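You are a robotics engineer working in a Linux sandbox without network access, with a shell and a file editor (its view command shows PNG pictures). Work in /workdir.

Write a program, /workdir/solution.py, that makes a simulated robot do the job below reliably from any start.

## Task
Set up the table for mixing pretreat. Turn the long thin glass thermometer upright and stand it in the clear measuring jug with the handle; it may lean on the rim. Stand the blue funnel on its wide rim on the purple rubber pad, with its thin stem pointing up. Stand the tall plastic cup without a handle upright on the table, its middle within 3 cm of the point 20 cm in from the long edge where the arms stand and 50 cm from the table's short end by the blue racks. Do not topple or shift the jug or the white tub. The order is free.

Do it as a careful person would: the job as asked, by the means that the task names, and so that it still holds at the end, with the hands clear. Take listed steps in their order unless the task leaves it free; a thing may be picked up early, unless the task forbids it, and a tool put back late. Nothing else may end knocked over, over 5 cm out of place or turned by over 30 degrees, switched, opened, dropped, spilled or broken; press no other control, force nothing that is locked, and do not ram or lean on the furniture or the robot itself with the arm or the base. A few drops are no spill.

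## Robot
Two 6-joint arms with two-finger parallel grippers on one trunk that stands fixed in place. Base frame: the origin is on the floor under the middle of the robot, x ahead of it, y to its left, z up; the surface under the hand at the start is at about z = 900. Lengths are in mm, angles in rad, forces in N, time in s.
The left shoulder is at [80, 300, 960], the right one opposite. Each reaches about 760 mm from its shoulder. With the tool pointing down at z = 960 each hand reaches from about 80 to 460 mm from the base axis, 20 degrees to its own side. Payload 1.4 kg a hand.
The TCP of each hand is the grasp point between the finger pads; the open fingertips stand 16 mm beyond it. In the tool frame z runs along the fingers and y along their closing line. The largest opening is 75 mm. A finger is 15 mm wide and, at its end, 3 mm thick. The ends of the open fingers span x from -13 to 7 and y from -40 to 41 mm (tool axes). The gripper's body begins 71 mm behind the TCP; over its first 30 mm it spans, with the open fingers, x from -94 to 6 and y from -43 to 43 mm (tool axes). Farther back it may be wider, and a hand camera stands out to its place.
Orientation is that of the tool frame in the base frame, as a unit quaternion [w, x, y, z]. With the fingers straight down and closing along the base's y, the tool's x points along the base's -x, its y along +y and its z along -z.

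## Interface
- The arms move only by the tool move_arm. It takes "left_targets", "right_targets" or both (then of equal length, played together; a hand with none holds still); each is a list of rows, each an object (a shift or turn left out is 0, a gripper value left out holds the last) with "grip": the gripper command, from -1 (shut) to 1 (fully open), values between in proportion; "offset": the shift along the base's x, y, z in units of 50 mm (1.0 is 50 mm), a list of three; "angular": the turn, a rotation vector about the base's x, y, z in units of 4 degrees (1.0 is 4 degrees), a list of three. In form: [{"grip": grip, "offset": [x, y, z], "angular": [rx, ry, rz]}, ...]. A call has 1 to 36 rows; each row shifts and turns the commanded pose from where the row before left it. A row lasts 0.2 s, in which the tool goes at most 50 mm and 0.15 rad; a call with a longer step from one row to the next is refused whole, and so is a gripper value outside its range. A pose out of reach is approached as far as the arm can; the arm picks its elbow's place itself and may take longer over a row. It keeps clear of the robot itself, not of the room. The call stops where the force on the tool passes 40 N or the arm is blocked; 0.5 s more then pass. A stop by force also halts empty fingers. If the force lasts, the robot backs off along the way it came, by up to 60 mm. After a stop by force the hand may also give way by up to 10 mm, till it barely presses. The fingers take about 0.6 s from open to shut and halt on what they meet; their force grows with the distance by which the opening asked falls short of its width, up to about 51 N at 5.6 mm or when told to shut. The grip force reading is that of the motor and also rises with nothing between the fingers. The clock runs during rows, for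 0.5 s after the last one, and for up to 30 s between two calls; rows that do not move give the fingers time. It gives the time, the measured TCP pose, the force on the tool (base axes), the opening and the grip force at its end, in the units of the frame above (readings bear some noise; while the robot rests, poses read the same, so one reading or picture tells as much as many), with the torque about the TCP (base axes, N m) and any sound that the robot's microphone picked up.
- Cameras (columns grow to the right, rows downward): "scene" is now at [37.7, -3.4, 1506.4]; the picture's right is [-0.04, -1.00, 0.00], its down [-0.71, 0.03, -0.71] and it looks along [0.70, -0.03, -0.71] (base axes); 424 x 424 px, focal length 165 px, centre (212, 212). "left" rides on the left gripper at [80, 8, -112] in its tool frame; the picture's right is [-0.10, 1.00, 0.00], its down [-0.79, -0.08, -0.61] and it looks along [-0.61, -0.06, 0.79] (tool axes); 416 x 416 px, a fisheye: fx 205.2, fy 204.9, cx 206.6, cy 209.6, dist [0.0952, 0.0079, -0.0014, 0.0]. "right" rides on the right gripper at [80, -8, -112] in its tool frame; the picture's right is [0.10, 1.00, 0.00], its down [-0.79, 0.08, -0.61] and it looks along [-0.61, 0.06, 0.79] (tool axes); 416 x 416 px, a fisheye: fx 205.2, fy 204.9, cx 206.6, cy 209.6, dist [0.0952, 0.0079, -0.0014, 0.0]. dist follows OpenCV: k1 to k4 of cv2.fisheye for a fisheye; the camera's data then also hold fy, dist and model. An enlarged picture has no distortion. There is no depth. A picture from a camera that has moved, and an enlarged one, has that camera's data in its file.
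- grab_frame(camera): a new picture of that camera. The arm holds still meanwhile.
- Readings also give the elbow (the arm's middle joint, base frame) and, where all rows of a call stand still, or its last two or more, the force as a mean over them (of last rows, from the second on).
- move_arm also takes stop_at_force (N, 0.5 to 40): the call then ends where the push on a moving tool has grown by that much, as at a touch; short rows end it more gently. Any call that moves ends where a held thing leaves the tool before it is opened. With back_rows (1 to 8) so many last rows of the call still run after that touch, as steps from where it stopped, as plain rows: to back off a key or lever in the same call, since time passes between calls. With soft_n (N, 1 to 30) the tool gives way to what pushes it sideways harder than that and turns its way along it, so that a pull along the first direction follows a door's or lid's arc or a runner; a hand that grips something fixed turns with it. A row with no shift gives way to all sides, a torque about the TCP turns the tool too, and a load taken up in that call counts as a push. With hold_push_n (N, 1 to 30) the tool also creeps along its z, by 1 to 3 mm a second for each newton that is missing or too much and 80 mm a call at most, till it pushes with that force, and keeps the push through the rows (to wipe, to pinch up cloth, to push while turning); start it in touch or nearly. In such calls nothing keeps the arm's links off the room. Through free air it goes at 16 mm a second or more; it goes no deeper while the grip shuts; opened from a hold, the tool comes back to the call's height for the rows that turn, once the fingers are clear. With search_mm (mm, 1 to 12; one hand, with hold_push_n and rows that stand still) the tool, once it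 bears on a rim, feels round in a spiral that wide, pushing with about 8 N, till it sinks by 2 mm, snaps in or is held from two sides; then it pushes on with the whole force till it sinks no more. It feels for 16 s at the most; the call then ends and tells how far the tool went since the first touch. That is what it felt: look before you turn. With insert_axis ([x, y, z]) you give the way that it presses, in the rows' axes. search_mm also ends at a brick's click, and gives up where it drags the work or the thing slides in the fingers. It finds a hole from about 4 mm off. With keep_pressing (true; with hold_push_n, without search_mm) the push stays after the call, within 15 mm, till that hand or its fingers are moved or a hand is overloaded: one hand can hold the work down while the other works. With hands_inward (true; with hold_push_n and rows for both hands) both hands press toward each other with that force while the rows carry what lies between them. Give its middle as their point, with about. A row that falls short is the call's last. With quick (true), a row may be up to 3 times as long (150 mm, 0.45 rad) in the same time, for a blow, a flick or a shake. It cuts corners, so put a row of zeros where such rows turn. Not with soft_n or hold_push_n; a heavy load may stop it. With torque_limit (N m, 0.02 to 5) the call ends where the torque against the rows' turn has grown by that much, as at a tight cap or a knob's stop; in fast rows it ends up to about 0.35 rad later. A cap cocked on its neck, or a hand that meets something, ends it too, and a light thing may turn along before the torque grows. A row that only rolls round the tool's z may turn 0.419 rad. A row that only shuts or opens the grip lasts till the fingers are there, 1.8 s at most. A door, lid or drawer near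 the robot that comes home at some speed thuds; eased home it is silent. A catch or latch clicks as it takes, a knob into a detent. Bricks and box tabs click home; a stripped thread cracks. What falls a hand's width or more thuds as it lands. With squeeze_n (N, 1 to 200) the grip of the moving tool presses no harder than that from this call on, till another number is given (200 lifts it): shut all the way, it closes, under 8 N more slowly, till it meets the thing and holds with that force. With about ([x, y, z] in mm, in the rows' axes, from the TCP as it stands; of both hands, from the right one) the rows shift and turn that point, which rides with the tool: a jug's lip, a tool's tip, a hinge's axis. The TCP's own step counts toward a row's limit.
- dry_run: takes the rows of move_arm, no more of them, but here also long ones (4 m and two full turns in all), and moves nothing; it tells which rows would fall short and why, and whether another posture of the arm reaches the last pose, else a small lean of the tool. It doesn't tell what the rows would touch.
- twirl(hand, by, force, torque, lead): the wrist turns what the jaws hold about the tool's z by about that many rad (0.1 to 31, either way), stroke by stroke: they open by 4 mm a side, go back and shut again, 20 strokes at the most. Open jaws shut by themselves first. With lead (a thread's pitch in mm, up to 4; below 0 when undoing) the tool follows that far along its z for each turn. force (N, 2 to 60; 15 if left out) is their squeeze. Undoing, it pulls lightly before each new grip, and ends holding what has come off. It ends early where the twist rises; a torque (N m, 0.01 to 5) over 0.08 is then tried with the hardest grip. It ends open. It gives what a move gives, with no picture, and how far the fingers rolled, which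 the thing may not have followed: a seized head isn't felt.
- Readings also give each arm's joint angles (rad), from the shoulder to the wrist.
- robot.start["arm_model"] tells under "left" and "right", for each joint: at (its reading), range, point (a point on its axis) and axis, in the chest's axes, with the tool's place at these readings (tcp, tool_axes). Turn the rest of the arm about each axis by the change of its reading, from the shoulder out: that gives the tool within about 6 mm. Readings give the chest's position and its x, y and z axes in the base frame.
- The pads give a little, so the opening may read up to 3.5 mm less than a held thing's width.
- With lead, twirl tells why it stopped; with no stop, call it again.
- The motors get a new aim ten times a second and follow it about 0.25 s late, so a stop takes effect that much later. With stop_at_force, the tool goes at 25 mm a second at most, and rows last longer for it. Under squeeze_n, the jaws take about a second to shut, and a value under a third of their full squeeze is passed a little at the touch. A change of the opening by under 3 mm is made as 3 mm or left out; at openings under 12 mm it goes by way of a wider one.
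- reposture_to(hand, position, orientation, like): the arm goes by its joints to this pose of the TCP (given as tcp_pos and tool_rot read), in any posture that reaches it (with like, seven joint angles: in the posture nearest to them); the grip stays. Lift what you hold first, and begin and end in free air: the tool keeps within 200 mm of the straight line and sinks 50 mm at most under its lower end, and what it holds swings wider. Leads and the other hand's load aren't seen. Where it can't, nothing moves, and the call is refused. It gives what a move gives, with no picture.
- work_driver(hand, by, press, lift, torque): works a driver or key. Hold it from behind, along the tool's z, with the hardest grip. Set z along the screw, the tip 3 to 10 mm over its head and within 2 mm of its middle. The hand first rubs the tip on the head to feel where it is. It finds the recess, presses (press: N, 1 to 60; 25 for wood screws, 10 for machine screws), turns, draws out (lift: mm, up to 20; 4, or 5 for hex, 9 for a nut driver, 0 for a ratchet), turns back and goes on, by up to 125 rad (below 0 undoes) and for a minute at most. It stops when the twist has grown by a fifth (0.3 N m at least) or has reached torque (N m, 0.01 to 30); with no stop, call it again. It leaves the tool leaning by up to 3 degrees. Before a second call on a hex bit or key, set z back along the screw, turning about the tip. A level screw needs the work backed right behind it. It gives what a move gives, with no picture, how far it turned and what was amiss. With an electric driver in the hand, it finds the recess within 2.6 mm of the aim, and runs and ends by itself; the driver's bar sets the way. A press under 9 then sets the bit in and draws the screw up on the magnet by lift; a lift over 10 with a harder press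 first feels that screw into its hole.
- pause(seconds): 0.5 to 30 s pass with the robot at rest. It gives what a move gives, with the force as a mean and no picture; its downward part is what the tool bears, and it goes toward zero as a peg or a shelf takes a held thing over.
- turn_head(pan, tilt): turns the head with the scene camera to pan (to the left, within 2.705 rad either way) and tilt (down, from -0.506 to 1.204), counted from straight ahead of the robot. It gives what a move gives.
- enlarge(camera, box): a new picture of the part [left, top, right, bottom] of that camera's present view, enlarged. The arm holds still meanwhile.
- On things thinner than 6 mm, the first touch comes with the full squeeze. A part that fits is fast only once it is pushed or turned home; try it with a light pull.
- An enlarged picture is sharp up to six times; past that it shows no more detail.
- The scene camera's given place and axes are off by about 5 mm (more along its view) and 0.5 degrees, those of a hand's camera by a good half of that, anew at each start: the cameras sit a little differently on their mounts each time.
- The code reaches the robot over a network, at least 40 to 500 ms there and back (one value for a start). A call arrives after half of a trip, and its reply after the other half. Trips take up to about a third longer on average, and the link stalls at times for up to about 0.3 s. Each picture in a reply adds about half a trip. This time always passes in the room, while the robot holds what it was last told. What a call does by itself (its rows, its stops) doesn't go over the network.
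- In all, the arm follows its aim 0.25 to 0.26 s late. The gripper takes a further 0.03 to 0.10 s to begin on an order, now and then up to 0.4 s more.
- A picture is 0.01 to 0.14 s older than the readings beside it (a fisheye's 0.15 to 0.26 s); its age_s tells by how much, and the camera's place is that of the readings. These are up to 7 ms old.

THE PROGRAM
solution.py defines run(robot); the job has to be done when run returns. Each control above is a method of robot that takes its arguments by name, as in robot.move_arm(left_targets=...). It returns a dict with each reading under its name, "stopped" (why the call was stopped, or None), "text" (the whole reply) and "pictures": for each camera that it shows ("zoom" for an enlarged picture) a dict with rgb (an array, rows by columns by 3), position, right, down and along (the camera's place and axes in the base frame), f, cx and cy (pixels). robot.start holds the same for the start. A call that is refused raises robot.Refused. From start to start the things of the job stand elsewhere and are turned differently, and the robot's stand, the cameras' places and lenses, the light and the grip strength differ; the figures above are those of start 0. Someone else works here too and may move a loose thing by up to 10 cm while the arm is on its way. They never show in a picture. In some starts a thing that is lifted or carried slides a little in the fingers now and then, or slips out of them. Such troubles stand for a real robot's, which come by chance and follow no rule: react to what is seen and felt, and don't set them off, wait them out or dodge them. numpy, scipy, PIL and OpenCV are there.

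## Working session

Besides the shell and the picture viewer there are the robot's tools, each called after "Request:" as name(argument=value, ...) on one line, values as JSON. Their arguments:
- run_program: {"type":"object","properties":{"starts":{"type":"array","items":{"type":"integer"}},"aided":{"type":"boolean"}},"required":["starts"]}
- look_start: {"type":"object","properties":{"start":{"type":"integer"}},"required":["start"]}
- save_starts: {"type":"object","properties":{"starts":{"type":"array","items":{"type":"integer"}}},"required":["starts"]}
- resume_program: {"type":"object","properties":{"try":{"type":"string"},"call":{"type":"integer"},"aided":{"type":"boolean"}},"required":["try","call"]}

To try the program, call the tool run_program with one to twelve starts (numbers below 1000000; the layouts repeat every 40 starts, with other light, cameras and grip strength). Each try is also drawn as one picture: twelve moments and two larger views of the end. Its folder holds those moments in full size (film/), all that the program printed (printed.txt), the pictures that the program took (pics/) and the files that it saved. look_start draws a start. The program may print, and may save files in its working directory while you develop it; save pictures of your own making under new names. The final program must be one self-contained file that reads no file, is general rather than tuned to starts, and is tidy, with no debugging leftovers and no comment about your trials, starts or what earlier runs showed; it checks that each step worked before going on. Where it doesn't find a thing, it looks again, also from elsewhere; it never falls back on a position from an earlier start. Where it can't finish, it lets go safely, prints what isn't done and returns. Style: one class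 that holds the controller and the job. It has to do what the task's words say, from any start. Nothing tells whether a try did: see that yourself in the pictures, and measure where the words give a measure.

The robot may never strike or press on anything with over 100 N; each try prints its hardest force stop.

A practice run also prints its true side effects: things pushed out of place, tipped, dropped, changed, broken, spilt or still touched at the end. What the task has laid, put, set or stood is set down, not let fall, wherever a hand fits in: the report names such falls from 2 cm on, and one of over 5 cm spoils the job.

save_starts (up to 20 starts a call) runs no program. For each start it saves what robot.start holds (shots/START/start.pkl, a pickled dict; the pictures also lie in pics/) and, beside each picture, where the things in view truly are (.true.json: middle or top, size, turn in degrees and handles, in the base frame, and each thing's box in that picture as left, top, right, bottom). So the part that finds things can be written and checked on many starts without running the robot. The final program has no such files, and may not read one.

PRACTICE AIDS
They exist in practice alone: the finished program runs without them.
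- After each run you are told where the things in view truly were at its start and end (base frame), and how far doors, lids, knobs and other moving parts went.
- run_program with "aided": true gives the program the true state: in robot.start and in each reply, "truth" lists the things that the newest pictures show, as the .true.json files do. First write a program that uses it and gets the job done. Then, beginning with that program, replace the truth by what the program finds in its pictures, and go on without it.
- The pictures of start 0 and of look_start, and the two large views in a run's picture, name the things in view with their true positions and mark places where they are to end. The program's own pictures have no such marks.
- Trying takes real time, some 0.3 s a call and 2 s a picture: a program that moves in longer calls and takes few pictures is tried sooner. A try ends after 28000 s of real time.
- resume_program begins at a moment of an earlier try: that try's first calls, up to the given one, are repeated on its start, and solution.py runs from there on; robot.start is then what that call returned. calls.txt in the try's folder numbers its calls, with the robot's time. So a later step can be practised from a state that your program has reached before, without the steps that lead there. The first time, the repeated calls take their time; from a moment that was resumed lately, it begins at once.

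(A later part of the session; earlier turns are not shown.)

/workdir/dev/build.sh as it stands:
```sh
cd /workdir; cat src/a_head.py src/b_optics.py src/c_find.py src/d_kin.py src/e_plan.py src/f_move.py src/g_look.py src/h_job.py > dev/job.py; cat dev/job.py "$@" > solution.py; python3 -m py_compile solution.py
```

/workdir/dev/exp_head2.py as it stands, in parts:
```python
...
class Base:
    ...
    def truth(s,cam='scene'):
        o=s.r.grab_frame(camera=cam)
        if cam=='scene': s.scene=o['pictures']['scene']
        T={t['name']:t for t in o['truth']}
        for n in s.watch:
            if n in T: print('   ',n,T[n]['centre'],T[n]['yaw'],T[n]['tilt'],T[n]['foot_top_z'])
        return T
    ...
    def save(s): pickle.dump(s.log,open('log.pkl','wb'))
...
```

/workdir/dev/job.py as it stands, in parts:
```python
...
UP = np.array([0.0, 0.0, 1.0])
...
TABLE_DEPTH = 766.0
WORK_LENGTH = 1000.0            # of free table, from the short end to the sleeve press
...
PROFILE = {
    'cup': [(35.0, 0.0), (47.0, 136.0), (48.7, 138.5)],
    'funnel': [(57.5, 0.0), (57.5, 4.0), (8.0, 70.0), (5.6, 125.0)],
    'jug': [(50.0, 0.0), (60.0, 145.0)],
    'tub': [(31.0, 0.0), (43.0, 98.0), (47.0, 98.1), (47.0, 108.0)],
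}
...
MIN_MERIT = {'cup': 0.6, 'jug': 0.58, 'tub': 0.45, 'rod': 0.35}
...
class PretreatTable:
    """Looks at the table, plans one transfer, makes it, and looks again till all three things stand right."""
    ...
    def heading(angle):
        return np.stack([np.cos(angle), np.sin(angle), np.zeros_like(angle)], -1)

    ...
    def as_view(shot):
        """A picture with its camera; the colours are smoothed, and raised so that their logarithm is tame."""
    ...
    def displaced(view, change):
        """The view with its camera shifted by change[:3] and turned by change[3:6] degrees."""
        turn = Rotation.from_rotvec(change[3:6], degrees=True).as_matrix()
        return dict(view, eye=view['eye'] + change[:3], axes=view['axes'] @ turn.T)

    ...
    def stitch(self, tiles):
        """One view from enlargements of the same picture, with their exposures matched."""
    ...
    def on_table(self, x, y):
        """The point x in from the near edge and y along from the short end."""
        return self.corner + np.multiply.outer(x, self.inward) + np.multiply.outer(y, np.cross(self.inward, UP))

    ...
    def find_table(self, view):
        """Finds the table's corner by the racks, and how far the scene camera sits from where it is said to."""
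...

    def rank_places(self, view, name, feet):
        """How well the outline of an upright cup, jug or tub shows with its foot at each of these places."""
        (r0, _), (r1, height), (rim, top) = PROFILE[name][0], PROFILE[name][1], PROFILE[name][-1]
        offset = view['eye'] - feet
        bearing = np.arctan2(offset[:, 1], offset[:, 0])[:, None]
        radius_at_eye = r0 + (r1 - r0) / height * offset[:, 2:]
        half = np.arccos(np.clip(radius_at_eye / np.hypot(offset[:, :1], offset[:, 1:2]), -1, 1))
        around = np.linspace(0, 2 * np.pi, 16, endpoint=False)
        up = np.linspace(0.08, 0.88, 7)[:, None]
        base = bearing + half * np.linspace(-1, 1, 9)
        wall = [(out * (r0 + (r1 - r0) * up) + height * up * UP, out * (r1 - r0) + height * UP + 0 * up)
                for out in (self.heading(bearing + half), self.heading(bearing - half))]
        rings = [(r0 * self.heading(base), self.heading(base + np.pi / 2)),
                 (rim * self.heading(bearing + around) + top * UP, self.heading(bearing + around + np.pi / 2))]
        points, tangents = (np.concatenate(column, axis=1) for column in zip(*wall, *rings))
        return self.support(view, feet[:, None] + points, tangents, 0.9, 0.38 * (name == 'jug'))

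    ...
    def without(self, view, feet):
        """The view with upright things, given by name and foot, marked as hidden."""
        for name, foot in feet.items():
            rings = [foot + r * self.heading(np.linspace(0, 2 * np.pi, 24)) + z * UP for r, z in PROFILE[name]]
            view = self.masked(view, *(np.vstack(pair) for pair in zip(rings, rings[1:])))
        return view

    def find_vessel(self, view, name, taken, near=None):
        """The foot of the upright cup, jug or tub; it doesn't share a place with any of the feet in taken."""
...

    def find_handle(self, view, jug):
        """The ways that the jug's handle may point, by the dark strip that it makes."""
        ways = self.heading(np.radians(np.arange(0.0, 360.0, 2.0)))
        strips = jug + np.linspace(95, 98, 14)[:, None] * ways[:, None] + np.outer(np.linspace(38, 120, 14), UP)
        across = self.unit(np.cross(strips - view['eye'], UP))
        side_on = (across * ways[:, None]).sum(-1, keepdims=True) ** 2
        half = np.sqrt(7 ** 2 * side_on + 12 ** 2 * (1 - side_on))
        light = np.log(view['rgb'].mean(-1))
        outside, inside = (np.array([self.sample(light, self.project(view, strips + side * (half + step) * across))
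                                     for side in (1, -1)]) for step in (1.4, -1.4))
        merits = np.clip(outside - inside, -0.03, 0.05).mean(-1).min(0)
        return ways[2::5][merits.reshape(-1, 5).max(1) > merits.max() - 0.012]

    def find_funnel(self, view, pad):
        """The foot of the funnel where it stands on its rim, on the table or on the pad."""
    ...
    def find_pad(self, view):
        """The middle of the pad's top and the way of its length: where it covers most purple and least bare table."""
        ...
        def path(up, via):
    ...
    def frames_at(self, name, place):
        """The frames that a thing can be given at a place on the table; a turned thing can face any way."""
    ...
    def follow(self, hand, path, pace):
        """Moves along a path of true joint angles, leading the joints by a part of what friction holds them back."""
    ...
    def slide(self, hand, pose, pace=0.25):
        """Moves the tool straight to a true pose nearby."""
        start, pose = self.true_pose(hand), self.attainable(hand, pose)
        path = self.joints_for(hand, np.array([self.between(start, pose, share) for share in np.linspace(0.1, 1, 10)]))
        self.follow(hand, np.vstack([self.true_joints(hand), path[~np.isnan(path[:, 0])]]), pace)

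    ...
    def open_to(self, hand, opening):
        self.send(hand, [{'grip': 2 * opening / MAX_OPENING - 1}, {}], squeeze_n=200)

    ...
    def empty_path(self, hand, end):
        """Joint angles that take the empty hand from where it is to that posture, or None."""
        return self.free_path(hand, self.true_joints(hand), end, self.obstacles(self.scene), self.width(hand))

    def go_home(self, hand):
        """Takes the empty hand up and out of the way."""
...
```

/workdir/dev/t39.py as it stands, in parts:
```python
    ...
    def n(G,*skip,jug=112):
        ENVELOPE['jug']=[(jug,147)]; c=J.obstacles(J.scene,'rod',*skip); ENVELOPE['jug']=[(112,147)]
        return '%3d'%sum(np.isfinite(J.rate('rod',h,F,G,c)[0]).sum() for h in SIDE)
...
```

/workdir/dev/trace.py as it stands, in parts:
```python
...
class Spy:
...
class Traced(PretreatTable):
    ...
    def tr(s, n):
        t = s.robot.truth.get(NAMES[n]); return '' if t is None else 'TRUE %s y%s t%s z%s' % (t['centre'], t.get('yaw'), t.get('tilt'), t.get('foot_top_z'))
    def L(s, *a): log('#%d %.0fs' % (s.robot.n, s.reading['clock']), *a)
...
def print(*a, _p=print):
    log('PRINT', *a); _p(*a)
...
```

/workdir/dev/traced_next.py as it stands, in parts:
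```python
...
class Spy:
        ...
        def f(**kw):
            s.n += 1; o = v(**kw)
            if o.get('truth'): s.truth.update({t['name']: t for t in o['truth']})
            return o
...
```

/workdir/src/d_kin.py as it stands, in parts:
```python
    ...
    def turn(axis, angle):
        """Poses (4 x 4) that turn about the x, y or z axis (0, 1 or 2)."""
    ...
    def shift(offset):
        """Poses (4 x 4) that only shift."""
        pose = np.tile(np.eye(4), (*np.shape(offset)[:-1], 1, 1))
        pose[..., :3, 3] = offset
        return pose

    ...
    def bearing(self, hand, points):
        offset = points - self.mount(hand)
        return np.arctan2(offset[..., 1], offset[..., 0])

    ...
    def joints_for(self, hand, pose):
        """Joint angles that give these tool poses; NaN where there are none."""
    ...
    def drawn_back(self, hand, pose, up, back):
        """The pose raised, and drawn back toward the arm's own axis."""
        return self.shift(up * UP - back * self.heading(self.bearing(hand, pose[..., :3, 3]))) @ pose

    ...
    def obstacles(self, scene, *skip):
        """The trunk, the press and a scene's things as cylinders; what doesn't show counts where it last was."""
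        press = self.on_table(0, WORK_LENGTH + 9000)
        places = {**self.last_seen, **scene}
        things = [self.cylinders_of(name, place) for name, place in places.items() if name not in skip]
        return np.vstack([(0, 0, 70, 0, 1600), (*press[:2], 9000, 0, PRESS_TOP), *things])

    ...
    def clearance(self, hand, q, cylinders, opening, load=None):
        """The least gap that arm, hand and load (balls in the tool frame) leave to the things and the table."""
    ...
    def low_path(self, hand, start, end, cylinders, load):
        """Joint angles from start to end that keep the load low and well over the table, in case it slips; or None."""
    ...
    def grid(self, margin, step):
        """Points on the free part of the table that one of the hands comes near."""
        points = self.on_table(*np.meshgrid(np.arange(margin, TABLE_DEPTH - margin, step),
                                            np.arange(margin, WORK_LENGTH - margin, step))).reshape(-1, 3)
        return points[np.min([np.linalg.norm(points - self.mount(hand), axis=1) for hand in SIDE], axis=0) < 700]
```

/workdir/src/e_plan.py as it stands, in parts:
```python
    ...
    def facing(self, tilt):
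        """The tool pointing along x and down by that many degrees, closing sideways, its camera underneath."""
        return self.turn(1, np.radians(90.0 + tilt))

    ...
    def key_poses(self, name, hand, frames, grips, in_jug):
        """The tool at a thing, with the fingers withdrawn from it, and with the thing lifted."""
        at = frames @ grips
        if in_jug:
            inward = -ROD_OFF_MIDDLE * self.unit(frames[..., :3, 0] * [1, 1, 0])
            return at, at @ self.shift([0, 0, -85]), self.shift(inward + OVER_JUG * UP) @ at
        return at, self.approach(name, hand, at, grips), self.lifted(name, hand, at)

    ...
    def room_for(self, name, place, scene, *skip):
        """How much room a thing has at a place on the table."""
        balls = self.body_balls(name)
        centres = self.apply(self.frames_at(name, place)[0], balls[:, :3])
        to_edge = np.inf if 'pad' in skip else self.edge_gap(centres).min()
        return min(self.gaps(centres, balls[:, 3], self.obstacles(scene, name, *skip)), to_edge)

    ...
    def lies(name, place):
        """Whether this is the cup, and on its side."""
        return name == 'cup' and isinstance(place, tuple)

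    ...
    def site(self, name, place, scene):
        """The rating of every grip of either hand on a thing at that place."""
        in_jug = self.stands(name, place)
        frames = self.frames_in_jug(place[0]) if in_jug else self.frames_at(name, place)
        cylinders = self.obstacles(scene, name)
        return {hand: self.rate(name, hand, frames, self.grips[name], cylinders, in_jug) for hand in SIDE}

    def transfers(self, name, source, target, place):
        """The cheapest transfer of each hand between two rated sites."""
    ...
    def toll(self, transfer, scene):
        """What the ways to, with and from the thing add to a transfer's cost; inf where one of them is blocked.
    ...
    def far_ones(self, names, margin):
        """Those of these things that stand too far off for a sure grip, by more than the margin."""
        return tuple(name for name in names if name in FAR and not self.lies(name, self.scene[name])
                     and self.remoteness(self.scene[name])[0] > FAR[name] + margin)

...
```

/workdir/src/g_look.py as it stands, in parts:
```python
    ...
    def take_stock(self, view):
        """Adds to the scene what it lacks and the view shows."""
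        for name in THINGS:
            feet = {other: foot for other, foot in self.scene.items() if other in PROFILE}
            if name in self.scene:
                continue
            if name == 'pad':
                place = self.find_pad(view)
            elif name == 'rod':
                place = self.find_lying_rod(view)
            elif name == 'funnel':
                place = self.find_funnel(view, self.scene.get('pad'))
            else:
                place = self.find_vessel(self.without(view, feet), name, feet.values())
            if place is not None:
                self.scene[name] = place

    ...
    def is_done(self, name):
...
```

```bash
cd /workdir; export OMP_NUM_THREADS=1; cat > /tmp/ed2.py <<'EOF'
import sys; sys.path.insert(0,'dev'); from sub import *
sub('src/c_find.py','''    def rank_places(self, view, name, feet):
''','''    def rank_places(self, view, name, feet, blur=0.9):
''')
sub('src/c_find.py',"tangents, 0.9, 0.38 * (name == 'jug'))","tangents, blur, 0.38 * (name == 'jug'))")
sub('src/c_find.py','''    def find_handle(self, view, jug):
''','''    def find_fallen_cup(self, view, taken):
        """How well the cup shows lying on its side, and its foot and the way to its mouth where it does so best."""
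        def search(middles, yaws, blur):
            found = []
            for way in self.heading(yaws):
                axes, feet = self.frames_at('cup', (UP, way))[0, :3, :3], middles - 70 * way + PROFILE['cup'][0][0] * UP
                righted = dict(view, eye=view['eye'] @ axes, axes=view['axes'] @ axes)
                merits = self.rank_places(righted, 'cup', feet @ axes, blur)
                found.append((merits.max(), (feet[merits.argmax()], way), middles[merits.argmax()]))
            return found

        middles = self.on_table(*np.meshgrid(np.arange(20, TABLE_DEPTH, 8), np.arange(20, WORK_LENGTH, 8)))
        middles = middles[np.min([np.linalg.norm(middles - foot, axis=-1) for foot in (*taken, 0)], axis=0) > 80]
        yaws, near = np.radians(np.arange(0.0, 360.0, 10.0)), np.array(list(itertools.product(range(-8, 9, 2), repeat=2)))
        leads = sorted(zip(search(middles, yaws, 1.8), yaws), key=lambda lead: -lead[0][0])[:8]
        fits = [fit for (_, _, middle), yaw in leads
                for fit in search(middle + near @ np.eye(2, 3), yaw + np.radians(np.arange(-6, 7, 2)), 0.9)]
        return max(fits, key=lambda fit: fit[0])[:2]

    def find_handle(self, view, jug):
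''')
EOF
python3 /tmp/ed2.py; sh dev/build.sh; cp clean_067.py solution.py
cat > dev/t65.py <<'EOF'
import sys,glob,json,time,numpy as np; sys.path.insert(0,'dev')
from job import *
from PIL import Image
np.set_printoptions(precision=2,suppress=True,linewidth=200)
def shot(f):
    d=json.load(open(f)); d['rgb']=np.array(Image.open(f[:-5]+'.png').convert('RGB')); return d
def overviews(run):
    fs=sorted(f for f in glob.glob(run+'/pics/*_zoom.json')); ds=[json.load(open(f)) for f in fs]; out=[]
    for i in range(len(fs)-2):
        a,b,c=ds[i:i+3]; n=[int(f.split('/')[-1].split('_')[0]) for f in fs[i:i+3]]
        if n[2]-n[0]==2 and abs(a['f']-b['f'])<1 and abs(a['f']-c['f'])<1 and a['f']<600 and abs(a['cx']-212)<12 and abs(b['cx']+c['cx']-2*a['cx'])<12 and abs(b['cx']-c['cx'])>300: out.append(fs[i:i+3])
    return out
def load(J,fs): return J.stitch([J.as_view(shot(f)) for f in fs])
def judge(J,v):
    J.scene={}; J.last_seen={}; v=J.displaced(v,J.head_error)
    pad=J.find_pad(v); fu=J.find_funnel(v,pad); feet={} if fu is None else {'funnel':fu}; w=J.without(v,feet)
    keep=MIN_MERIT['cup']; MIN_MERIT['cup']=-1; up=J.find_vessel(w,'cup',feet.values()); MIN_MERIT['cup']=keep
    t0=time.time(); m,pl=J.find_fallen_cup(w,feet.values())
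    return J.rank_places(w,'cup',up[None])[0],up,m,pl,time.time()-t0
if __name__=='__main__':
  for run in sys.argv[1:]:
    J=PretreatTable.__new__(PretreatTable); O=overviews(run); J.find_table(load(J,O[0]))
    for fs in O[:9]:
        mu,up,m,pl,dt=judge(J,load(J,fs))
        print(fs[0][5:],'up %.2f'%mu,up[:2].round(),'lying %.2f'%m,(pl[0]+70*pl[1])[:2].round(),'yaw %.0f'%np.degrees(np.arctan2(pl[1][1],pl[1][0])),'%.1fs'%dt,flush=True)
EOF
(python3 dev/t65.py runs/069_start6050 > /tmp/a.txt &  python3 dev/t65.py runs/054_start5022 > /tmp/b.txt; wait); cat /tmp/a.txt /tmp/b.txt
```

```text
069_start6050/pics/013_zoom.json up 0.79 [706. 179.] lying 0.50 [766. 202.] yaw 18 5.1s
069_start6050/pics/026_zoom.json up 0.79 [706. 179.] lying 0.52 [526. 254.] yaw -134 5.2s
069_start6050/pics/060_zoom.json up 0.78 [705. 179.] lying 0.52 [1232.   41.] yaw 78 5.2s
069_start6050/pics/092_zoom.json up 0.78 [661. -61.] lying 0.62 [712. -60.] yaw -4 5.4s
069_start6050/pics/137_zoom.json up 0.47 [ 546. -347.] lying 0.72 [ 738. -182.] yaw -36 5.2s
069_start6050/pics/165_zoom.json up 0.49 [ 546. -347.] lying 0.72 [ 738. -182.] yaw -36 5.1s
069_start6050/pics/193_zoom.json up 0.48 [ 546. -347.] lying 0.71 [ 736. -180.] yaw -36 5.3s
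069_start6050/pics/222_zoom.json up 0.47 [ 546. -347.] lying 0.71 [ 738. -182.] yaw -36 5.2s
069_start6050/pics/249_zoom.json up 0.49 [ 546. -347.] lying 0.71 [ 738. -182.] yaw -36 5.2s
054_start5022/pics/013_zoom.json up 0.93 [830. 167.] lying 0.58 [450. 189.] yaw -62 5.1s
054_start5022/pics/028_zoom.json up 0.94 [830. 167.] lying 0.58 [448. 193.] yaw 122 5.0s
054_start5022/pics/046_zoom.json up 0.93 [830. 167.] lying 0.57 [450. 189.] yaw -62 5.2s
054_start5022/pics/089_zoom.json up 0.86 [756. 208.] lying 0.58 [448. 193.] yaw 122 5.2s
054_start5022/pics/106_zoom.json up 0.88 [718. 144.] lying 0.60 [736. 265.] yaw -72 5.0s
054_start5022/pics/135_zoom.json up 0.89 [718. 144.] lying 0.60 [448. 185.] yaw -68 5.1s
054_start5022/pics/163_zoom.json up 0.89 [718. 144.] lying 0.60 [736. 265.] yaw -72 5.0s
054_start5022/pics/200_zoom.json up 0.41 [ 532. -401.] lying 0.66 [834.  47.] yaw -88 5.0s
054_start5022/pics/265_zoom.json up 0.41 [ 532. -401.] lying 0.66 [834.  47.] yaw -88 5.0s
```

```bash
cd /workdir; export OMP_NUM_THREADS=1; cat > /tmp/ed3.py <<'EOF'
import sys; sys.path.insert(0,'dev'); from sub import *
sub('src/c_find.py','''    def find_handle(self, view, jug):
''','''    def find_cup(self, view, taken):
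        """The place of the cup; one that stood at an earlier look may have toppled since."""
        foot = self.find_vessel(view, 'cup', taken)
        merit = MIN_MERIT['cup'] if foot is None else self.rank_places(view, 'cup', foot[None])[0]
        if 'cup' in self.last_seen and merit < 0.8:
            fallen_merit, place = self.find_fallen_cup(view, taken)
            if fallen_merit > merit:
                return place
        return foot

    def find_handle(self, view, jug):
''')
sub('src/g_look.py',"""            feet = {other: foot for other, foot in self.scene.items() if other in PROFILE}
""","""            feet = {other: at for other, at in self.scene.items() if other in PROFILE and not self.lies(other, at)}
""")
sub('src/g_look.py',"""            else:
                place = self.find_vessel(self.without(view, feet), name, feet.values())
""","""            elif name == 'cup':
                place = self.find_cup(self.without(view, feet), feet.values())
            else:
                place = self.find_vessel(self.without(view, feet), name, feet.values())
""")
EOF
python3 /tmp/ed3.py
cat > dev/hook_lay.py <<'EOF'

_SURVEYS = []
class Hooked(Traced):
    laying = False; lays = 0; LAYS = 3
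    def carry_path(s, t, scene):
        return super().carry_path(t, {**scene, 'cup': t['place']} if t['name'] == 'cup' and s.lies('cup', t['place']) and False else scene) if not s.lies(t['name'], t['place']) else s.lay_path(t, scene)
    def lay_path(s, t, scene):
        h, g = t['hand'], t['grip']; a, b = (s.joints_for(h, s.key_poses('cup', h, t[e], g, False)[2]) for e in ('from', 'to'))
        return s.low_path(h, a, b, s.obstacles(scene, 'cup'), s.load('cup', g))
    def find_fallen_cup(s, v, taken):
        r = super().find_fallen_cup(v, taken); s.L('  fallen %.2f' % r[0], r[1][0] + 70 * r[1][1], 'yaw %.0f' % np.degrees(np.arctan2(r[1][1][1], r[1][1][0]))); return r
    def survey(s):
        n = s.robot.n; super().survey(); s.L('  cup', s.tr('cup')); _SURVEYS.append((n, copy.deepcopy(s.robot.truth.get('plastic cup')), copy.deepcopy(s.scene))); pickle.dump(_SURVEYS, open('surveys.pkl', 'wb'))
    def choose(s, names):
        c = s.scene.get('cup')
        if c is None: return None
        if s.lies('cup', c) or s.far_ones(('cup',), 10): return super().choose(('cup',)) if 'cup' in names else None
        if s.lays >= s.LAYS: return None
        rng = np.random.default_rng(int(abs(s.reading['left_tcp_pos'][0] * 1000 + s.reading['clock'] * 10)))
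        src = s.site('cup', c, s.scene); G = s.grid(90, 20)
        for k in range(80):
            if k % 8 == 0: way = s.heading(rng.uniform(0, 2 * np.pi))
            place = (G[rng.integers(len(G))] - 70 * way + 35 * UP, way)
            if s.room_for('cup', place, s.scene) < 30: continue
            for t in s.transfers('cup', src, s.site('cup', place, s.scene), place):
                if t['cost'] < 8 and np.isfinite(s.toll(t, s.scene)):
                    s.lays += 1; s.L('LAY', place[0] + 70 * way, 'yaw %.0f' % np.degrees(np.arctan2(way[1], way[0]))); return t
        return None
def run(robot):
    try: Hooked(Spy(robot)).run()
    finally:
        open('log.txt', 'w').write('\n'.join(_LOG) + '\n'); pickle.dump(_VIEWS, open('views.pkl', 'wb')); pickle.dump(_STATES, open('states.pkl', 'wb'))
EOF
sh dev/build.sh dev/trace.py dev/hook_lay.py; cat dev/lg.sh
```

```text
# usage: lg.sh run from to
grep -v "  settle" /workdir/runs/$1/log.txt | sed "s/'//g; s/ \+/ /g; s/\[ /[/g; s/, /,/g; s/\.0\b//g; s/tcp moves/mv/" | sed -n "${2:-1},${3:-999}p" | cut -c1-175
```

Request:
run_program(starts=[1,4], aided=true)

```text
start 1: the program ran to its end; ended at 459 s after 195 calls; force stops 0; side effects: none; picture: runs/073_start1/film.png
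truly, at the start (base frame, mm): lab thermometer middle [433.0, -57.0, 905.0], turned -91.0 degrees; measuring jug middle [575.0, -323.0, 972.0], turned -55.0 degrees; funnel middle [743.0, 10.0, 962.0], turned 103.0 degrees; rubber pad middle [491.0, 287.0, 906.0], turned -82.0 degrees; plastic cup middle [678.0, 287.0, 970.0], turned 92.0 degrees; white table far end top [780.0, -120.0, 900.0], turned 0.0 degrees; white ink tub middle [951.0, 19.0, 954.0], turned 156.0 degrees
truly, at the end (base frame, mm): lab thermometer middle [433.0, -57.0, 905.0], turned -91.0 degrees; measuring jug middle [575.0, -323.0, 972.0], turned -55.0 degrees; funnel middle [743.0, 10.0, 962.0], turned 103.0 degrees; rubber pad middle [491.0, 287.0, 906.0], turned -82.0 degrees; plastic cup middle [603.0, -105.0, 970.0], turned 57.0 degrees; white table far end top [780.0, -120.0, 900.0], turned 0.0 degrees; white ink tub middle [951.0, 19.0, 954.0], turned 156.0 degrees
Not done: the funnel does not stand on the pad; the thermometer does not stand in the jug

start 4: the program ran to its end; ended at 333 s after 150 calls; force stops 0; side effects: none; picture: runs/073_start4/film.png
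truly, at the start (base frame, mm): lab thermometer middle [401.0, 24.0, 905.0], turned -41.0 degrees; measuring jug middle [418.0, -301.0, 972.0], turned 174.0 degrees; funnel middle [724.0, 66.0, 962.0], turned -31.0 degrees; rubber pad middle [550.0, 225.0, 906.0], turned -104.0 degrees; plastic cup middle [717.0, 353.0, 970.0], turned -21.0 degrees; white table far end top [680.0, -20.0, 900.0], turned 0.0 degrees; white ink tub middle [800.0, 221.0, 954.0], turned 170.0 degrees; sleeve hoop middle [427.0, -604.0, 989.0], turned -16.0 degrees; sleeve hoop middle [443.0, -610.0, 974.0], turned 0.0 degrees; bar clamp middle [322.0, -804.0, 791.0], turned 0.0 degrees; sleeve platen middle [473.0, -809.0, 941.0], turned 0.0 degrees
truly, at the end (base frame, mm): lab thermometer middle [401.0, 24.0, 905.0], turned -41.0 degrees; measuring jug middle [418.0, -301.0, 972.0], turned 174.0 degrees; funnel middle [724.0, 66.0, 962.0], turned -31.0 degrees; rubber pad middle [550.0, 225.0, 906.0], turned -104.0 degrees; plastic cup middle [524.0, 40.0, 970.0], turned -4.0 degrees; white table far end top [680.0, -20.0, 900.0], turned 0.0 degrees; white ink tub middle [800.0, 221.0, 954.0], turned 170.0 degrees; sleeve hoop middle [427.0, -604.0, 989.0], turned -16.0 degrees; sleeve hoop middle [443.0, -610.0, 974.0], turned 0.0 degrees; bar clamp middle [322.0, -804.0, 791.0], turned 0.0 degrees
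Moving the cup: the left arm stopped: stopped in row 5 (left hand): the held thing left the tool; the commanded pose is now the measured one
Not done: the cup does not stand on its spot; the funnel does not stand on the pad; the thermometer does not stand in the jug
```

```bash
cd /workdir; sh dev/lg.sh 073_start1 | grep -v "gauge\|touch" | sed 's/SURVEY.*cup:/SURVEY cup:/; s/,jug.*//' | cut -c1-160 | head -48; echo; sh dev/lg.sh 073_start4 | grep  "LAY\|fallen\|cup TRUE\|MAKE\|PRINT" | cut -c1-120
```

```text
#24 42s SURVEY cup: [674,289,900]
#24 42s cup TRUE [678,287,970] y92 t0 z[900,1040]
#24 42s LAY [662.5 271.2 935. ] yaw -104
#24 42s MAKE cup left cost 0.7 tilt 32 [-1.8 47. 137. ] to [679.5 339.1 935. -0.2 -1. 0. ]
#27 51s sight [-0.4 -0.8 1.5 0.3 -1.8 0.4] [-0.2 0. ] [74. 99. 61.] mv [1.9 -0. -3.7] TRUE [678,287,970] y92 t0 z[900,1040]
#29 54s sight [-0.4 -0.7 1.4 0.4 -1.7 0.4] [0.6 -0.1] [67. 97. 40.] mv [0.2 0.3 -0.9] TRUE [678,287,970] y92 t0 z[900,1040]
#35 64s shut w 5 26.6
#38 66s held [5 2 3 0 0 56] [0 1 8 -8 -1 45] True foot [667.1 292.5 935.4] tilt 0 w 5 TRUE [667,288,1004] y95 t0 z[933,1074]
#41 84s held [-2 1 -1 0 -1 55] [-1 1 -1 1 0 55] True foot [670.3 337. 965.6] tilt 84 w 5 TRUE [657,269,974] y-6 t84 z[899,1049]
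#53 104s fallen 0.86 [662.5 267.2 935. ] yaw -106
#53 104s SURVEY cup: [682,334,935,-28,-96,0]
#53 104s cup TRUE [669,267,941] y-8 t84 z[866,1017]
#53 104s MAKE cup right cost 0.4 tilt 40 [-4.4 47.1 138.3] to [592.5 -98.8 900. ]
#56 129s sight [0.3 1.5 -1.7 3.4 2.6 0.1] [-3.7 -2.2] [71. 4. 64.] mv [2.6 -1.7 1.1] TRUE [669,267,941] y-8 t84 z[866,1017]
#59 133s sight [0.3 1.5 -1.6 3.3 2.3 0.2] [1.7 0.4] [58. 17. 53.] mv [-0.7 0.4 0.4] TRUE [669,267,941] y-8 t84 z[866,1017]
#63 141s shut w 4.4 27.1
#66 144s held [-2 -2 2 1 -2 62] [-2 -2 2 1 -2 62] True foot [665.4 320.9 954.5] tilt 82 w 4.6 TRUE [659,257,964] y-4 t81 z[886,1042]
#69 160s held [2 1 -1 -2 2 65] [2 -1 -1 -2 2 61] True foot [582.3 -100.5 926.2] tilt 1 w 4.4 TRUE [585,-98,990] y67 t1 z[919,1062]
#81 179s fallen 0.56 [626.5 -98.8 935. ] yaw -10
#81 179s SURVEY cup: [599,-95,900]
#81 179s cup TRUE [603,-93,970] y67 t0 z[900,1040]
#81 179s LAY [602.5 91.2 935. ] yaw 89
#81 179s MAKE cup left cost 1.4 tilt 26 [-0.1 -47.1 138.2] to [601.7 21.2 935. 0. 1. 0. ]
#84 196s sight [-0.4 -0.5 1.1 0.6 -1.5 1.2] [0.5 3.3] [74. 0. 68.] mv [1.4 -2.3 -5.9] TRUE [603,-93,970] y67 t0 z[900,1040]
#86 199s sight [-0.5 -0.2 0.8 0.8 -1.4 1.3] [0.7 2.1] [69. 0. 34.] mv [0. -0.5 -1.3] TRUE [603,-93,970] y67 t0 z[900,1040]
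#88 204s shut w 5.2 27.1
#92 208s held [0 0 2 1 1 58] [0 0 1 1 1 58] True foot [590.3 -79.5 934. ] tilt 1 w 5.2 TRUE [593,-84,1004] y65 t1 z[932,1075]
#96 228s held [8 1 -4 -8 -2 66] [8 1 -4 -9 -2 68] True foot [613.8 21.6 947.2] tilt 81 w 2.1 TRUE [610,83,964] y176 t82 z[888,1040]
#108 246s fallen 0.69 [600.5 85.2 935. ] yaw 90
#108 246s SURVEY cup: [600,15,935,0,100,0]
#108 246s cup TRUE [610,86,941] y172 t84 z[866,1015]
#108 246s MAKE cup left cost 1.3 tilt 26 [-0.1 -47.1 138.2] to [592.5 -98.8 900. ]
#111 267s sight [-0.6 -1.9 1.9 0.5 -2.2 0.1] [2.4 4.6] [77. 8. 80.] mv [0.3 -0.9 2.4] TRUE [610,86,941] y172 t84 z[866,1015]
#114 270s sight [-0.6 -1.6 1.7 0.7 -2.4 0.2] [1. 0.1] [77. 32. 80.] mv [0.9 0.2 -2. ] TRUE [610,86,941] y172 t84 z[866,1015]
#117 277s shut w 4.4 27.1
#120 279s held [4 0 2 0 1 55] [4 0 2 0 1 55] True foot [593.1 26.2 961.1] tilt 83 w 4.4 TRUE [597,88,968] y168 t84 z[893,1044]
#124 298s held [-2 0 -3 1 0 55] [1 3 -2 1 0 55] True foot [583.3 -88.7 931.8] tilt 1 w 4.4 TRUE [591,-95,992] y66 t2 z[919,1065]
#136 318s fallen 0.57 [640.5 -118.8 935. ] yaw -4
#136 318s SURVEY cup: [602,-113,900]
#136 318s cup TRUE [606,-112,970] y62 t0 z[900,1040]
#136 318s LAY [662.5 291.2 935. ] yaw -76
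#136 318s MAKE cup left cost 3.9 tilt 26 [-0.1 47.1 138.2] to [645.2 359. 935. 0.2 -1. 0. ]
#139 334s sight [-0.6 -0.5 1.2 0.4 -1.9 0.7] [1.3 4.4] [74. 0. 73.] mv [1.2 -2.9 -6.1] TRUE [606,-112,970] y62 t0 z[900,1040]
#142 338s sight [-0.6 -0.4 1.1 0.4 -1.9 0.8] [1.1 2. ] [67. 0. 58.] mv [-0.2 -0.3 -0.5] TRUE [606,-112,970] y62 t0 z[900,1040]
#146 346s shut w 5 26.9
#150 350s held [7 -1 1 0 0 54] [8 -1 1 1 0 54] True foot [600.4 -103.6 929.3] tilt 1 w 5 TRUE [601,-104,998] y65 t0 z[928,1069]
#153 367s held [2 3 -2 -2 -2 61] [1 3 -2 -3 -2 60] True foot [650. 357.7 962.6] tilt 82 w 4.4 TRUE [664,289,972] y52 t81 z[906,1038]
#166 389s fallen 0.81 [654.5 291.2 935. ] yaw -76

#22 37s cup TRUE [717,353,970] y-21 t0 z[900,1040]
#22 37s LAY [708.5 -131.7 935. ] yaw 113
#22 37s MAKE cup left cost 1.5 tilt 26 [-0.1 -47.1 138.2] to [735.8 -196.1 935. -0.4 0.9 0. ]
#53 101s fallen 0.85 [730.5 -137.7 935. ] yaw 110
#53 101s cup TRUE [733,-141,941] y19 t84 z[883,1000]
#53 101s MAKE cup left cost 0.3 tilt 50 [-4.7 -47.3 139.4] to [507.1 6.9 900. ]
#79 166s cup TRUE [511,6,970] y-30 t0 z[900,1040]
#79 166s LAY [388.7 248.4 935. ] yaw -62
#79 166s MAKE cup right cost 0.4 tilt 40 [-4.4 47.1 138.3] to [356.2 310.5 935. 0.5 -0.9 0. ]
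#106 225s fallen 0.73 [384.7 238.5 935. ] yaw -64
#106 225s cup TRUE [388,242,941] y20 t84 z[866,1015]
#106 225s MAKE cup right cost 0.4 tilt 40 [-4.4 47.1 138.3] to [507.1 6.9 900. ]
#133 296s fallen 0.51 [546.6 4.4 935. ] yaw -4
#133 296s cup TRUE [519,9,970] y-7 t0 z[900,1040]
#133 296s LAY [648.5 -151.7 935. ] yaw -160
#133 296s MAKE cup left cost 7.4 tilt 22 [0.2 47.3 139.9] to [714.1 -127.3 935. -0.9 -0.3 0. ]
PRINT Moving the cup: the left arm stopped: stopped in row 5 (left hand): the held thing left the tool; the commanded po
#150 332s cup TRUE [524,40,970] y-4 t0 z[900,1040]
PRINT Not done: the cup does not stand on its spot; the funnel does not stand on the pad; the thermometer does not stand
```

```bash
cd /workdir; cat > dev/hook_knock.py <<'EOF'

_SURVEYS = []
class Hooked(Traced):
    knocks = 0; KNOCKS = 3
    def find_fallen_cup(s, v, taken):
        r = super().find_fallen_cup(v, taken); s.L('  fallen %.2f' % r[0], r[1][0] + 70 * r[1][1], 'yaw %.0f' % np.degrees(np.arctan2(r[1][1][1], r[1][1][0]))); return r
    def survey(s):
        n = s.robot.n; super().survey(); s.L('  cup', s.tr('cup')); _SURVEYS.append((n, copy.deepcopy(s.robot.truth.get('plastic cup')), copy.deepcopy(s.scene))); pickle.dump(_SURVEYS, open('surveys.pkl', 'wb'))
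        if s.is_done('cup') and s.knocks < s.KNOCKS:
            s.knocks += 1
            if s.knock(): s.survey()
    def choose(s, names):
        return super().choose(('cup',)) if 'cup' in names else None
    def knock(s):
        rng = np.random.default_rng(int(abs(s.reading['left_tcp_pos'][0] * 1000 + s.reading['clock'] * 10))); foot = s.scene['cup']
        for k in range(200):
            h = ('left', 'right')[rng.integers(2)]; a = rng.uniform(-2.2, 2.2); b = s.bearing(h, foot); d = s.heading(b + a)
            tips = foot + 120 * UP + np.outer([-95, -50, 25], d) + 30 * abs(np.sin(a)) * s.heading(b) * (abs(a) > 0.7)
            poses = s.shift(tips) @ s.turn(2, b) @ s.facing(10) @ s.shift([0, 0, -16]); q = s.joints_for(h, poses)
            if np.isnan(q).any() or s.clearance(h, q, s.obstacles(s.scene, 'cup'), 0).min() < 15 or s.clearance(h, q[0], s.obstacles(s.scene), 0) < 5: continue
            if s.room_for('cup', (foot + 35 * d + 35 * UP, d), s.scene) < 10: continue
            p = s.empty_path(h, q[0])
            if p is None: continue
            s.L('KNOCK', h, 'toward %.0f' % np.degrees(b + a)); s.open_to(h, 0); s.follow(h, p, 0.9); s.slide(h, poses[2], 0.4); s.robot.pause(seconds=1.5); s.scene.pop('cup'); s.last_seen.pop('cup', None); s.slide(h, s.drawn_back(h, poses[2], 70, 40), 0.4); s.go_home(h); s.scene['cup'] = foot
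            return True
def run(robot):
    try: Hooked(Spy(robot)).run()
    finally:
        open('log.txt', 'w').write('\n'.join(_LOG) + '\n'); pickle.dump(_VIEWS, open('views.pkl', 'wb')); pickle.dump(_STATES, open('states.pkl', 'wb'))
EOF
sh dev/build.sh dev/trace.py dev/hook_knock.py
```

```text
(no output)
```

Request:
run_program(starts=[0,3,8,10,15,17], aided=true)

```text
start 0: the program ran to its end; ended at 214 s after 94 calls; force stops 0; side effects: plastic cup tipped; picture: runs/074_start0/film.png
truly, at the start (base frame, mm): lab thermometer middle [449.0, -94.0, 905.0], turned -45.0 degrees; measuring jug middle [621.0, -336.0, 972.0], turned -3.0 degrees; funnel middle [686.0, -15.0, 962.0], turned -116.0 degrees; rubber pad middle [500.0, 301.0, 906.0], turned 146.0 degrees; plastic cup middle [677.0, 376.0, 970.0], turned -126.0 degrees; white table far end top [680.0, -20.0, 900.0], turned 0.0 degrees; white ink tub middle [963.0, 170.0, 954.0], turned -148.0 degrees; sleeve hoop middle [427.0, -604.0, 989.0], turned -16.0 degrees; sleeve hoop middle [443.0, -610.0, 974.0], turned 0.0 degrees; bar clamp middle [322.0, -804.0, 791.0], turned 0.0 degrees; sleeve platen middle [473.0, -809.0, 941.0], turned 0.0 degrees
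truly, at the end (base frame, mm): lab thermometer middle [449.0, -94.0, 905.0], turned -45.0 degrees; measuring jug middle [621.0, -336.0, 972.0], turned -3.0 degrees; funnel middle [686.0, -15.0, 962.0], turned -116.0 degrees; rubber pad middle [500.0, 301.0, 906.0], turned 146.0 degrees; plastic cup middle [555.0, -67.0, 941.0], turned -146.0 degrees; white table far end top [680.0, -20.0, 900.0], turned 0.0 degrees; white ink tub middle [963.0, 170.0, 954.0], turned -148.0 degrees; sleeve hoop middle [427.0, -604.0, 989.0], turned -16.0 degrees; bar clamp middle [322.0, -804.0, 791.0], turned 0.0 degrees; sleeve hoop middle [443.0, -610.0, 974.0], turned 0.0 degrees
Not done: the cup does not stand on its spot; the funnel does not stand on the pad; the thermometer does not stand in the jug

start 3: the program ran to its end; ended at 44 s after 23 calls; force stops 0; side effects: none; picture: runs/074_start3/film.png
truly, at the start (base frame, mm): lab thermometer middle [425.0, 23.0, 905.0], turned 78.0 degrees; measuring jug middle [374.0, -219.0, 972.0], turned 7.0 degrees; funnel middle [583.0, 103.0, 962.0], turned 93.0 degrees; rubber pad middle [425.0, 329.0, 906.0], turned -111.0 degrees; plastic cup middle [669.0, 311.0, 970.0], turned -103.0 degrees; white table far end top [680.0, 80.0, 900.0], turned 0.0 degrees; white ink tub middle [803.0, 178.0, 954.0], turned 50.0 degrees; sleeve hoop middle [427.0, -504.0, 989.0], turned -16.0 degrees; sleeve hoop middle [443.0, -510.0, 974.0], turned 0.0 degrees; bar clamp middle [322.0, -704.0, 791.0], turned 0.0 degrees; sleeve platen middle [473.0, -709.0, 941.0], turned 0.0 degrees; clamp jaw middle [259.0, -704.0, 774.0], slid to 0.5 (shut 0.0, open -105.0)
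truly, at the end (base frame, mm): lab thermometer middle [425.0, 23.0, 905.0], turned 78.0 degrees; measuring jug middle [374.0, -219.0, 972.0], turned 7.0 degrees; funnel middle [583.0, 103.0, 962.0], turned 93.0 degrees; rubber pad middle [425.0, 329.0, 906.0], turned -111.0 degrees; plastic cup middle [669.0, 311.0, 970.0], turned -103.0 degrees; white table far end top [680.0, 80.0, 900.0], turned 0.0 degrees; white ink tub middle [803.0, 178.0, 954.0], turned 50.0 degrees; bar clamp middle [322.0, -704.0, 791.0], turned 0.0 degrees; sleeve hoop middle [427.0, -504.0, 989.0], turned -16.0 degrees; sleeve hoop middle [443.0, -510.0, 974.0], turned 0.0 degrees
truly, parts that move: clamp jaw slides from 0 (shut) to -105 (open) mm: 0.5 at the start, 0.5 to 0.5 on the way, 0.5 at the end
Not done: the cup does not stand on its spot; the funnel does not stand on the pad; the thermometer does not stand in the jug

start 8: the program ran to its end; ended at 173 s after 96 calls; force stops 0; side effects: plastic cup tipped; picture: runs/074_start8/film.png
truly, at the start (base frame, mm): lab thermometer middle [436.0, 44.0, 905.0], turned -96.0 degrees; measuring jug middle [476.0, -279.0, 972.0], turned 24.0 degrees; funnel middle [592.0, 67.0, 962.0], turned -132.0 degrees; rubber pad middle [468.0, 299.0, 906.0], turned -88.0 degrees; plastic cup middle [691.0, 306.0, 970.0], turned -5.0 degrees; white table far end top [680.0, -20.0, 900.0], turned 0.0 degrees; white ink tub middle [826.0, 200.0, 954.0], turned 177.0 degrees; sleeve hoop middle [427.0, -604.0, 989.0], turned -16.0 degrees; sleeve hoop middle [443.0, -610.0, 974.0], turned 0.0 degrees; bar clamp middle [322.0, -804.0, 791.0], turned 0.0 degrees; sleeve platen middle [473.0, -809.0, 941.0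], turned 0.0 degrees
truly, at the end (base frame, mm): lab thermometer middle [436.0, 44.0, 905.0], turned -96.0 degrees; measuring jug middle [476.0, -279.0, 972.0], turned 24.0 degrees; funnel middle [592.0, 67.0, 962.0], turned -132.0 degrees; rubber pad middle [468.0, 299.0, 906.0], turned -88.0 degrees; plastic cup middle [557.0, -84.0, 941.0], turned 19.0 degrees; white table far end top [680.0, -20.0, 900.0], turned 0.0 degrees; white ink tub middle [826.0, 200.0, 954.0], turned 177.0 degrees; sleeve hoop middle [427.0, -604.0, 989.0], turned -16.0 degrees; bar clamp middle [322.0, -804.0, 791.0], turned 0.0 degrees; sleeve hoop middle [443.0, -610.0, 974.0], turned 0.0 degrees
Not done: the cup does not stand on its spot; the funnel does not stand on the pad; the thermometer does not stand in the jug

start 10: the program ran to its end; ended at 51 s after 25 calls; force stops 0; side effects: none; picture: runs/074_start10/film.png
truly, at the start (base frame, mm): lab thermometer middle [523.0, -5.0, 905.0], turned -102.0 degrees; measuring jug middle [549.0, -348.0, 972.0], turned 50.0 degrees; funnel middle [680.0, 41.0, 962.0], turned -13.0 degrees; rubber pad middle [542.0, 270.0, 906.0], turned 46.0 degrees; plastic cup middle [697.0, 187.0, 970.0], turned -107.0 degrees; white table far end top [830.0, -70.0, 900.0], turned 0.0 degrees; white ink tub middle [955.0, 176.0, 954.0], turned 102.0 degrees
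truly, at the end (base frame, mm): lab thermometer middle [523.0, -5.0, 905.0], turned -102.0 degrees; measuring jug middle [549.0, -348.0, 972.0], turned 50.0 degrees; funnel middle [680.0, 41.0, 962.0], turned -13.0 degrees; rubber pad middle [542.0, 270.0, 906.0], turned 46.0 degrees; plastic cup middle [697.0, 187.0, 970.0], turned -107.0 degrees; white table far end top [830.0, -70.0, 900.0], turned 0.0 degrees; white ink tub middle [955.0, 176.0, 954.0], turned 102.0 degrees
Not done: the cup does not stand on its spot; the funnel does not stand on the pad; the thermometer does not stand in the jug

start 15: the program ran to its end; ended at 380 s after 172 calls; force stops 0; side effects: plastic cup tipped; picture: runs/074_start15/film.png
truly, at the start (base frame, mm): lab thermometer middle [469.0, 17.0, 905.0], turned -121.0 degrees; measuring jug middle [655.0, -335.0, 972.0], turned 70.0 degrees; funnel middle [788.0, -82.0, 962.0], turned 58.0 degrees; rubber pad middle [579.0, 265.0, 906.0], turned 39.0 degrees; plastic cup middle [746.0, 116.0, 970.0], turned 175.0 degrees; white table far end top [680.0, -120.0, 900.0], turned 0.0 degrees; white ink tub middle [1025.0, -9.0, 954.0], turned 68.0 degrees; sleeve hoop middle [427.0, -704.0, 989.0], turned -16.0 degrees; sleeve hoop middle [443.0, -710.0, 974.0], turned 0.0 degrees; bar clamp middle [322.0, -904.0, 791.0], turned 0.0 degrees
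truly, at the end (base frame, mm): lab thermometer middle [469.0, 17.0, 905.0], turned -121.0 degrees; measuring jug middle [655.0, -335.0, 972.0], turned 70.0 degrees; funnel middle [807.0, -1.0, 962.0], turned 58.0 degrees; rubber pad middle [579.0, 265.0, 906.0], turned 39.0 degrees; plastic cup middle [487.0, -215.0, 941.0], turned -5.0 degrees; white table far end top [680.0, -120.0, 900.0], turned 0.0 degrees; white ink tub middle [1025.0, -9.0, 954.0], turned 68.0 degrees; sleeve hoop middle [427.0, -704.0, 989.0], turned -16.0 degrees
Drawing the funnel nearer: the right hand does not see the funnel where it was
Not done: the cup does not stand on its spot; the funnel does not stand on the pad; the thermometer does not stand in the jug

start 17: the program ran to its end; ended at 76 s after 36 calls; force stops 0; side effects: none; picture: runs/074_start17/film.png
truly, at the start (base frame, mm): lab thermometer middle [507.0, -211.0, 905.0], turned 78.0 degrees; measuring jug middle [693.0, -313.0, 972.0], turned 112.0 degrees; funnel middle [710.0, -85.0, 962.0], turned 41.0 degrees; rubber pad middle [640.0, 201.0, 906.0], turned -94.0 degrees; plastic cup middle [797.0, 100.0, 970.0], turned 0.0 degrees; white table far end top [730.0, -170.0, 900.0], turned 0.0 degrees; white ink tub middle [1040.0, -100.0, 954.0], turned -23.0 degrees
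truly, at the end (base frame, mm): lab thermometer middle [507.0, -211.0, 905.0], turned 78.0 degrees; measuring jug middle [693.0, -313.0, 972.0], turned 112.0 degrees; funnel middle [710.0, -85.0, 962.0], turned 41.0 degrees; rubber pad middle [640.0, 201.0, 906.0], turned -94.0 degrees; plastic cup middle [836.0, 8.0, 970.0], turned 0.0 degrees; white table far end top [730.0, -170.0, 900.0], turned 0.0 degrees; white ink tub middle [1040.0, -100.0, 954.0], turned -23.0 degrees
Drawing the cup nearer: the left hand does not see the cup where it was
Not done: the cup does not stand on its spot; the funnel does not stand on the pad; the thermometer does not stand in the jug
```

```bash
cd /workdir; for s in 0 8 15; do echo == $s; sh dev/lg.sh 074_start$s | grep  "KNOCK\|fallen\|cup TRUE\|MAKE\|SURVEY" | sed 's/SURVEY.*cup:/SURVEY cup:/; s/,jug.*//; s/ z\[.*//' | cut -c1-100 | tail -n +5; done; python3 -c "
from PIL import Image
import glob,sys
sys.path.insert(0,'dev')
from t65 import overviews
W=Image.new('RGB',(424*3,424))
for i,s in enumerate((0,8,15)):
    W.paste(Image.open(overviews('runs/074_start%d'%s)[-1][0][:-5]+'.png').convert('RGB'),(i*424,0))
W.save('dev/v.png')
"
```

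```text
== 0
#49 96s SURVEY cup: [509,0,900]
#49 96s cup TRUE [508,-1,970] y-164 t0
#49 96s KNOCK right toward 62
#59 125s fallen 0.61 [581.7 65. 935. ] yaw 12
#59 125s SURVEY cup: [546,57,900]
#59 125s cup TRUE [544,56,970] y-170 t0
#59 125s MAKE cup left cost 0.1 tilt 40 [-4.4 -47.1 138.3] to [501.7 -1. 900. ]
#83 175s fallen 0.53 [505.7 1. 935. ] yaw -2
#83 175s SURVEY cup: [503,0,900]
#83 175s cup TRUE [501,-1,970] y-175 t0
#83 175s KNOCK right toward -46
#93 205s fallen 0.68 [555.7 -67. 935. ] yaw -52
#93 205s SURVEY cup: [513,-12,935,62,-79,0]
#93 205s cup TRUE [555,-67,941] y-146 t84
== 8
#48 81s cup TRUE [504,2,970] y-54 t0
#48 81s KNOCK left toward -58
#58 102s SURVEY cup: [533,-47,900]
#58 102s cup TRUE [537,-50,970] y-50 t0
#58 102s MAKE cup left cost 0.1 tilt 40 [-4.4 -47.1 138.3] to [496. 1.4 900. ]
#85 143s SURVEY cup: [496,4,900]
#85 143s cup TRUE [499,1,970] y-42 t0
#85 143s KNOCK right toward -55
#95 166s fallen 0.63 [551.9 -82.7 935. ] yaw -54
#95 166s SURVEY cup: [511,-26,935,59,-81,0]
#95 166s cup TRUE [557,-84,941] y19 t84
== 15
#44 93s SURVEY cup: [742,206,900]
#44 93s cup TRUE [742,209,970] y98 t0
#44 93s MAKE cup left cost 3.4 tilt 22 [0.2 47.3 139.9] to [501.5 -105.2 900. ]
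#70 147s SURVEY cup: [508,-106,900]
#70 147s cup TRUE [506,-103,970] y62 t0
#70 147s KNOCK left toward -9
#80 171s fallen 0.58 [623.5 -127.2 935. ] yaw -16
#80 171s SURVEY cup: [585,-116,900]
#80 171s cup TRUE [584,-114,970] y62 t0
#80 171s MAKE cup right cost 0.1 tilt 40 [-4.4 -47.1 138.3] to [501.5 -105.2 900. ]
#105 218s SURVEY cup: [502,-105,900]
#105 218s cup TRUE [501,-103,970] y57 t0
#105 218s KNOCK left toward 49
#115 244s fallen 0.64 [573.5 -31.2 935. ] yaw 44
#115 244s SURVEY cup: [523,-80,935,72,69,0]
#115 244s cup TRUE [574,-31,941] y101 t84
#115 244s MAKE cup left cost 1.7 tilt 32 [-1.8 -47. 137. ] to [501.5 -105.2 900. ]
#143 317s SURVEY cup: [507,-105,900]
#143 317s cup TRUE [506,-102,970] y28 t0
#143 317s KNOCK left toward -97
#153 342s fallen 0.59 [1073.5 -13.2 935. ] yaw 0
#163 342s fallen 0.60 [1073.5 176.8 935. ] yaw -94
#165 361s fallen 0.62 [817.5 -353.2 935. ] yaw 124
#171 379s SURVEY cup: [857,-411,935,-56,83,0]} []
#171 379s cup TRUE [487,-215,941] y-5 t84
```

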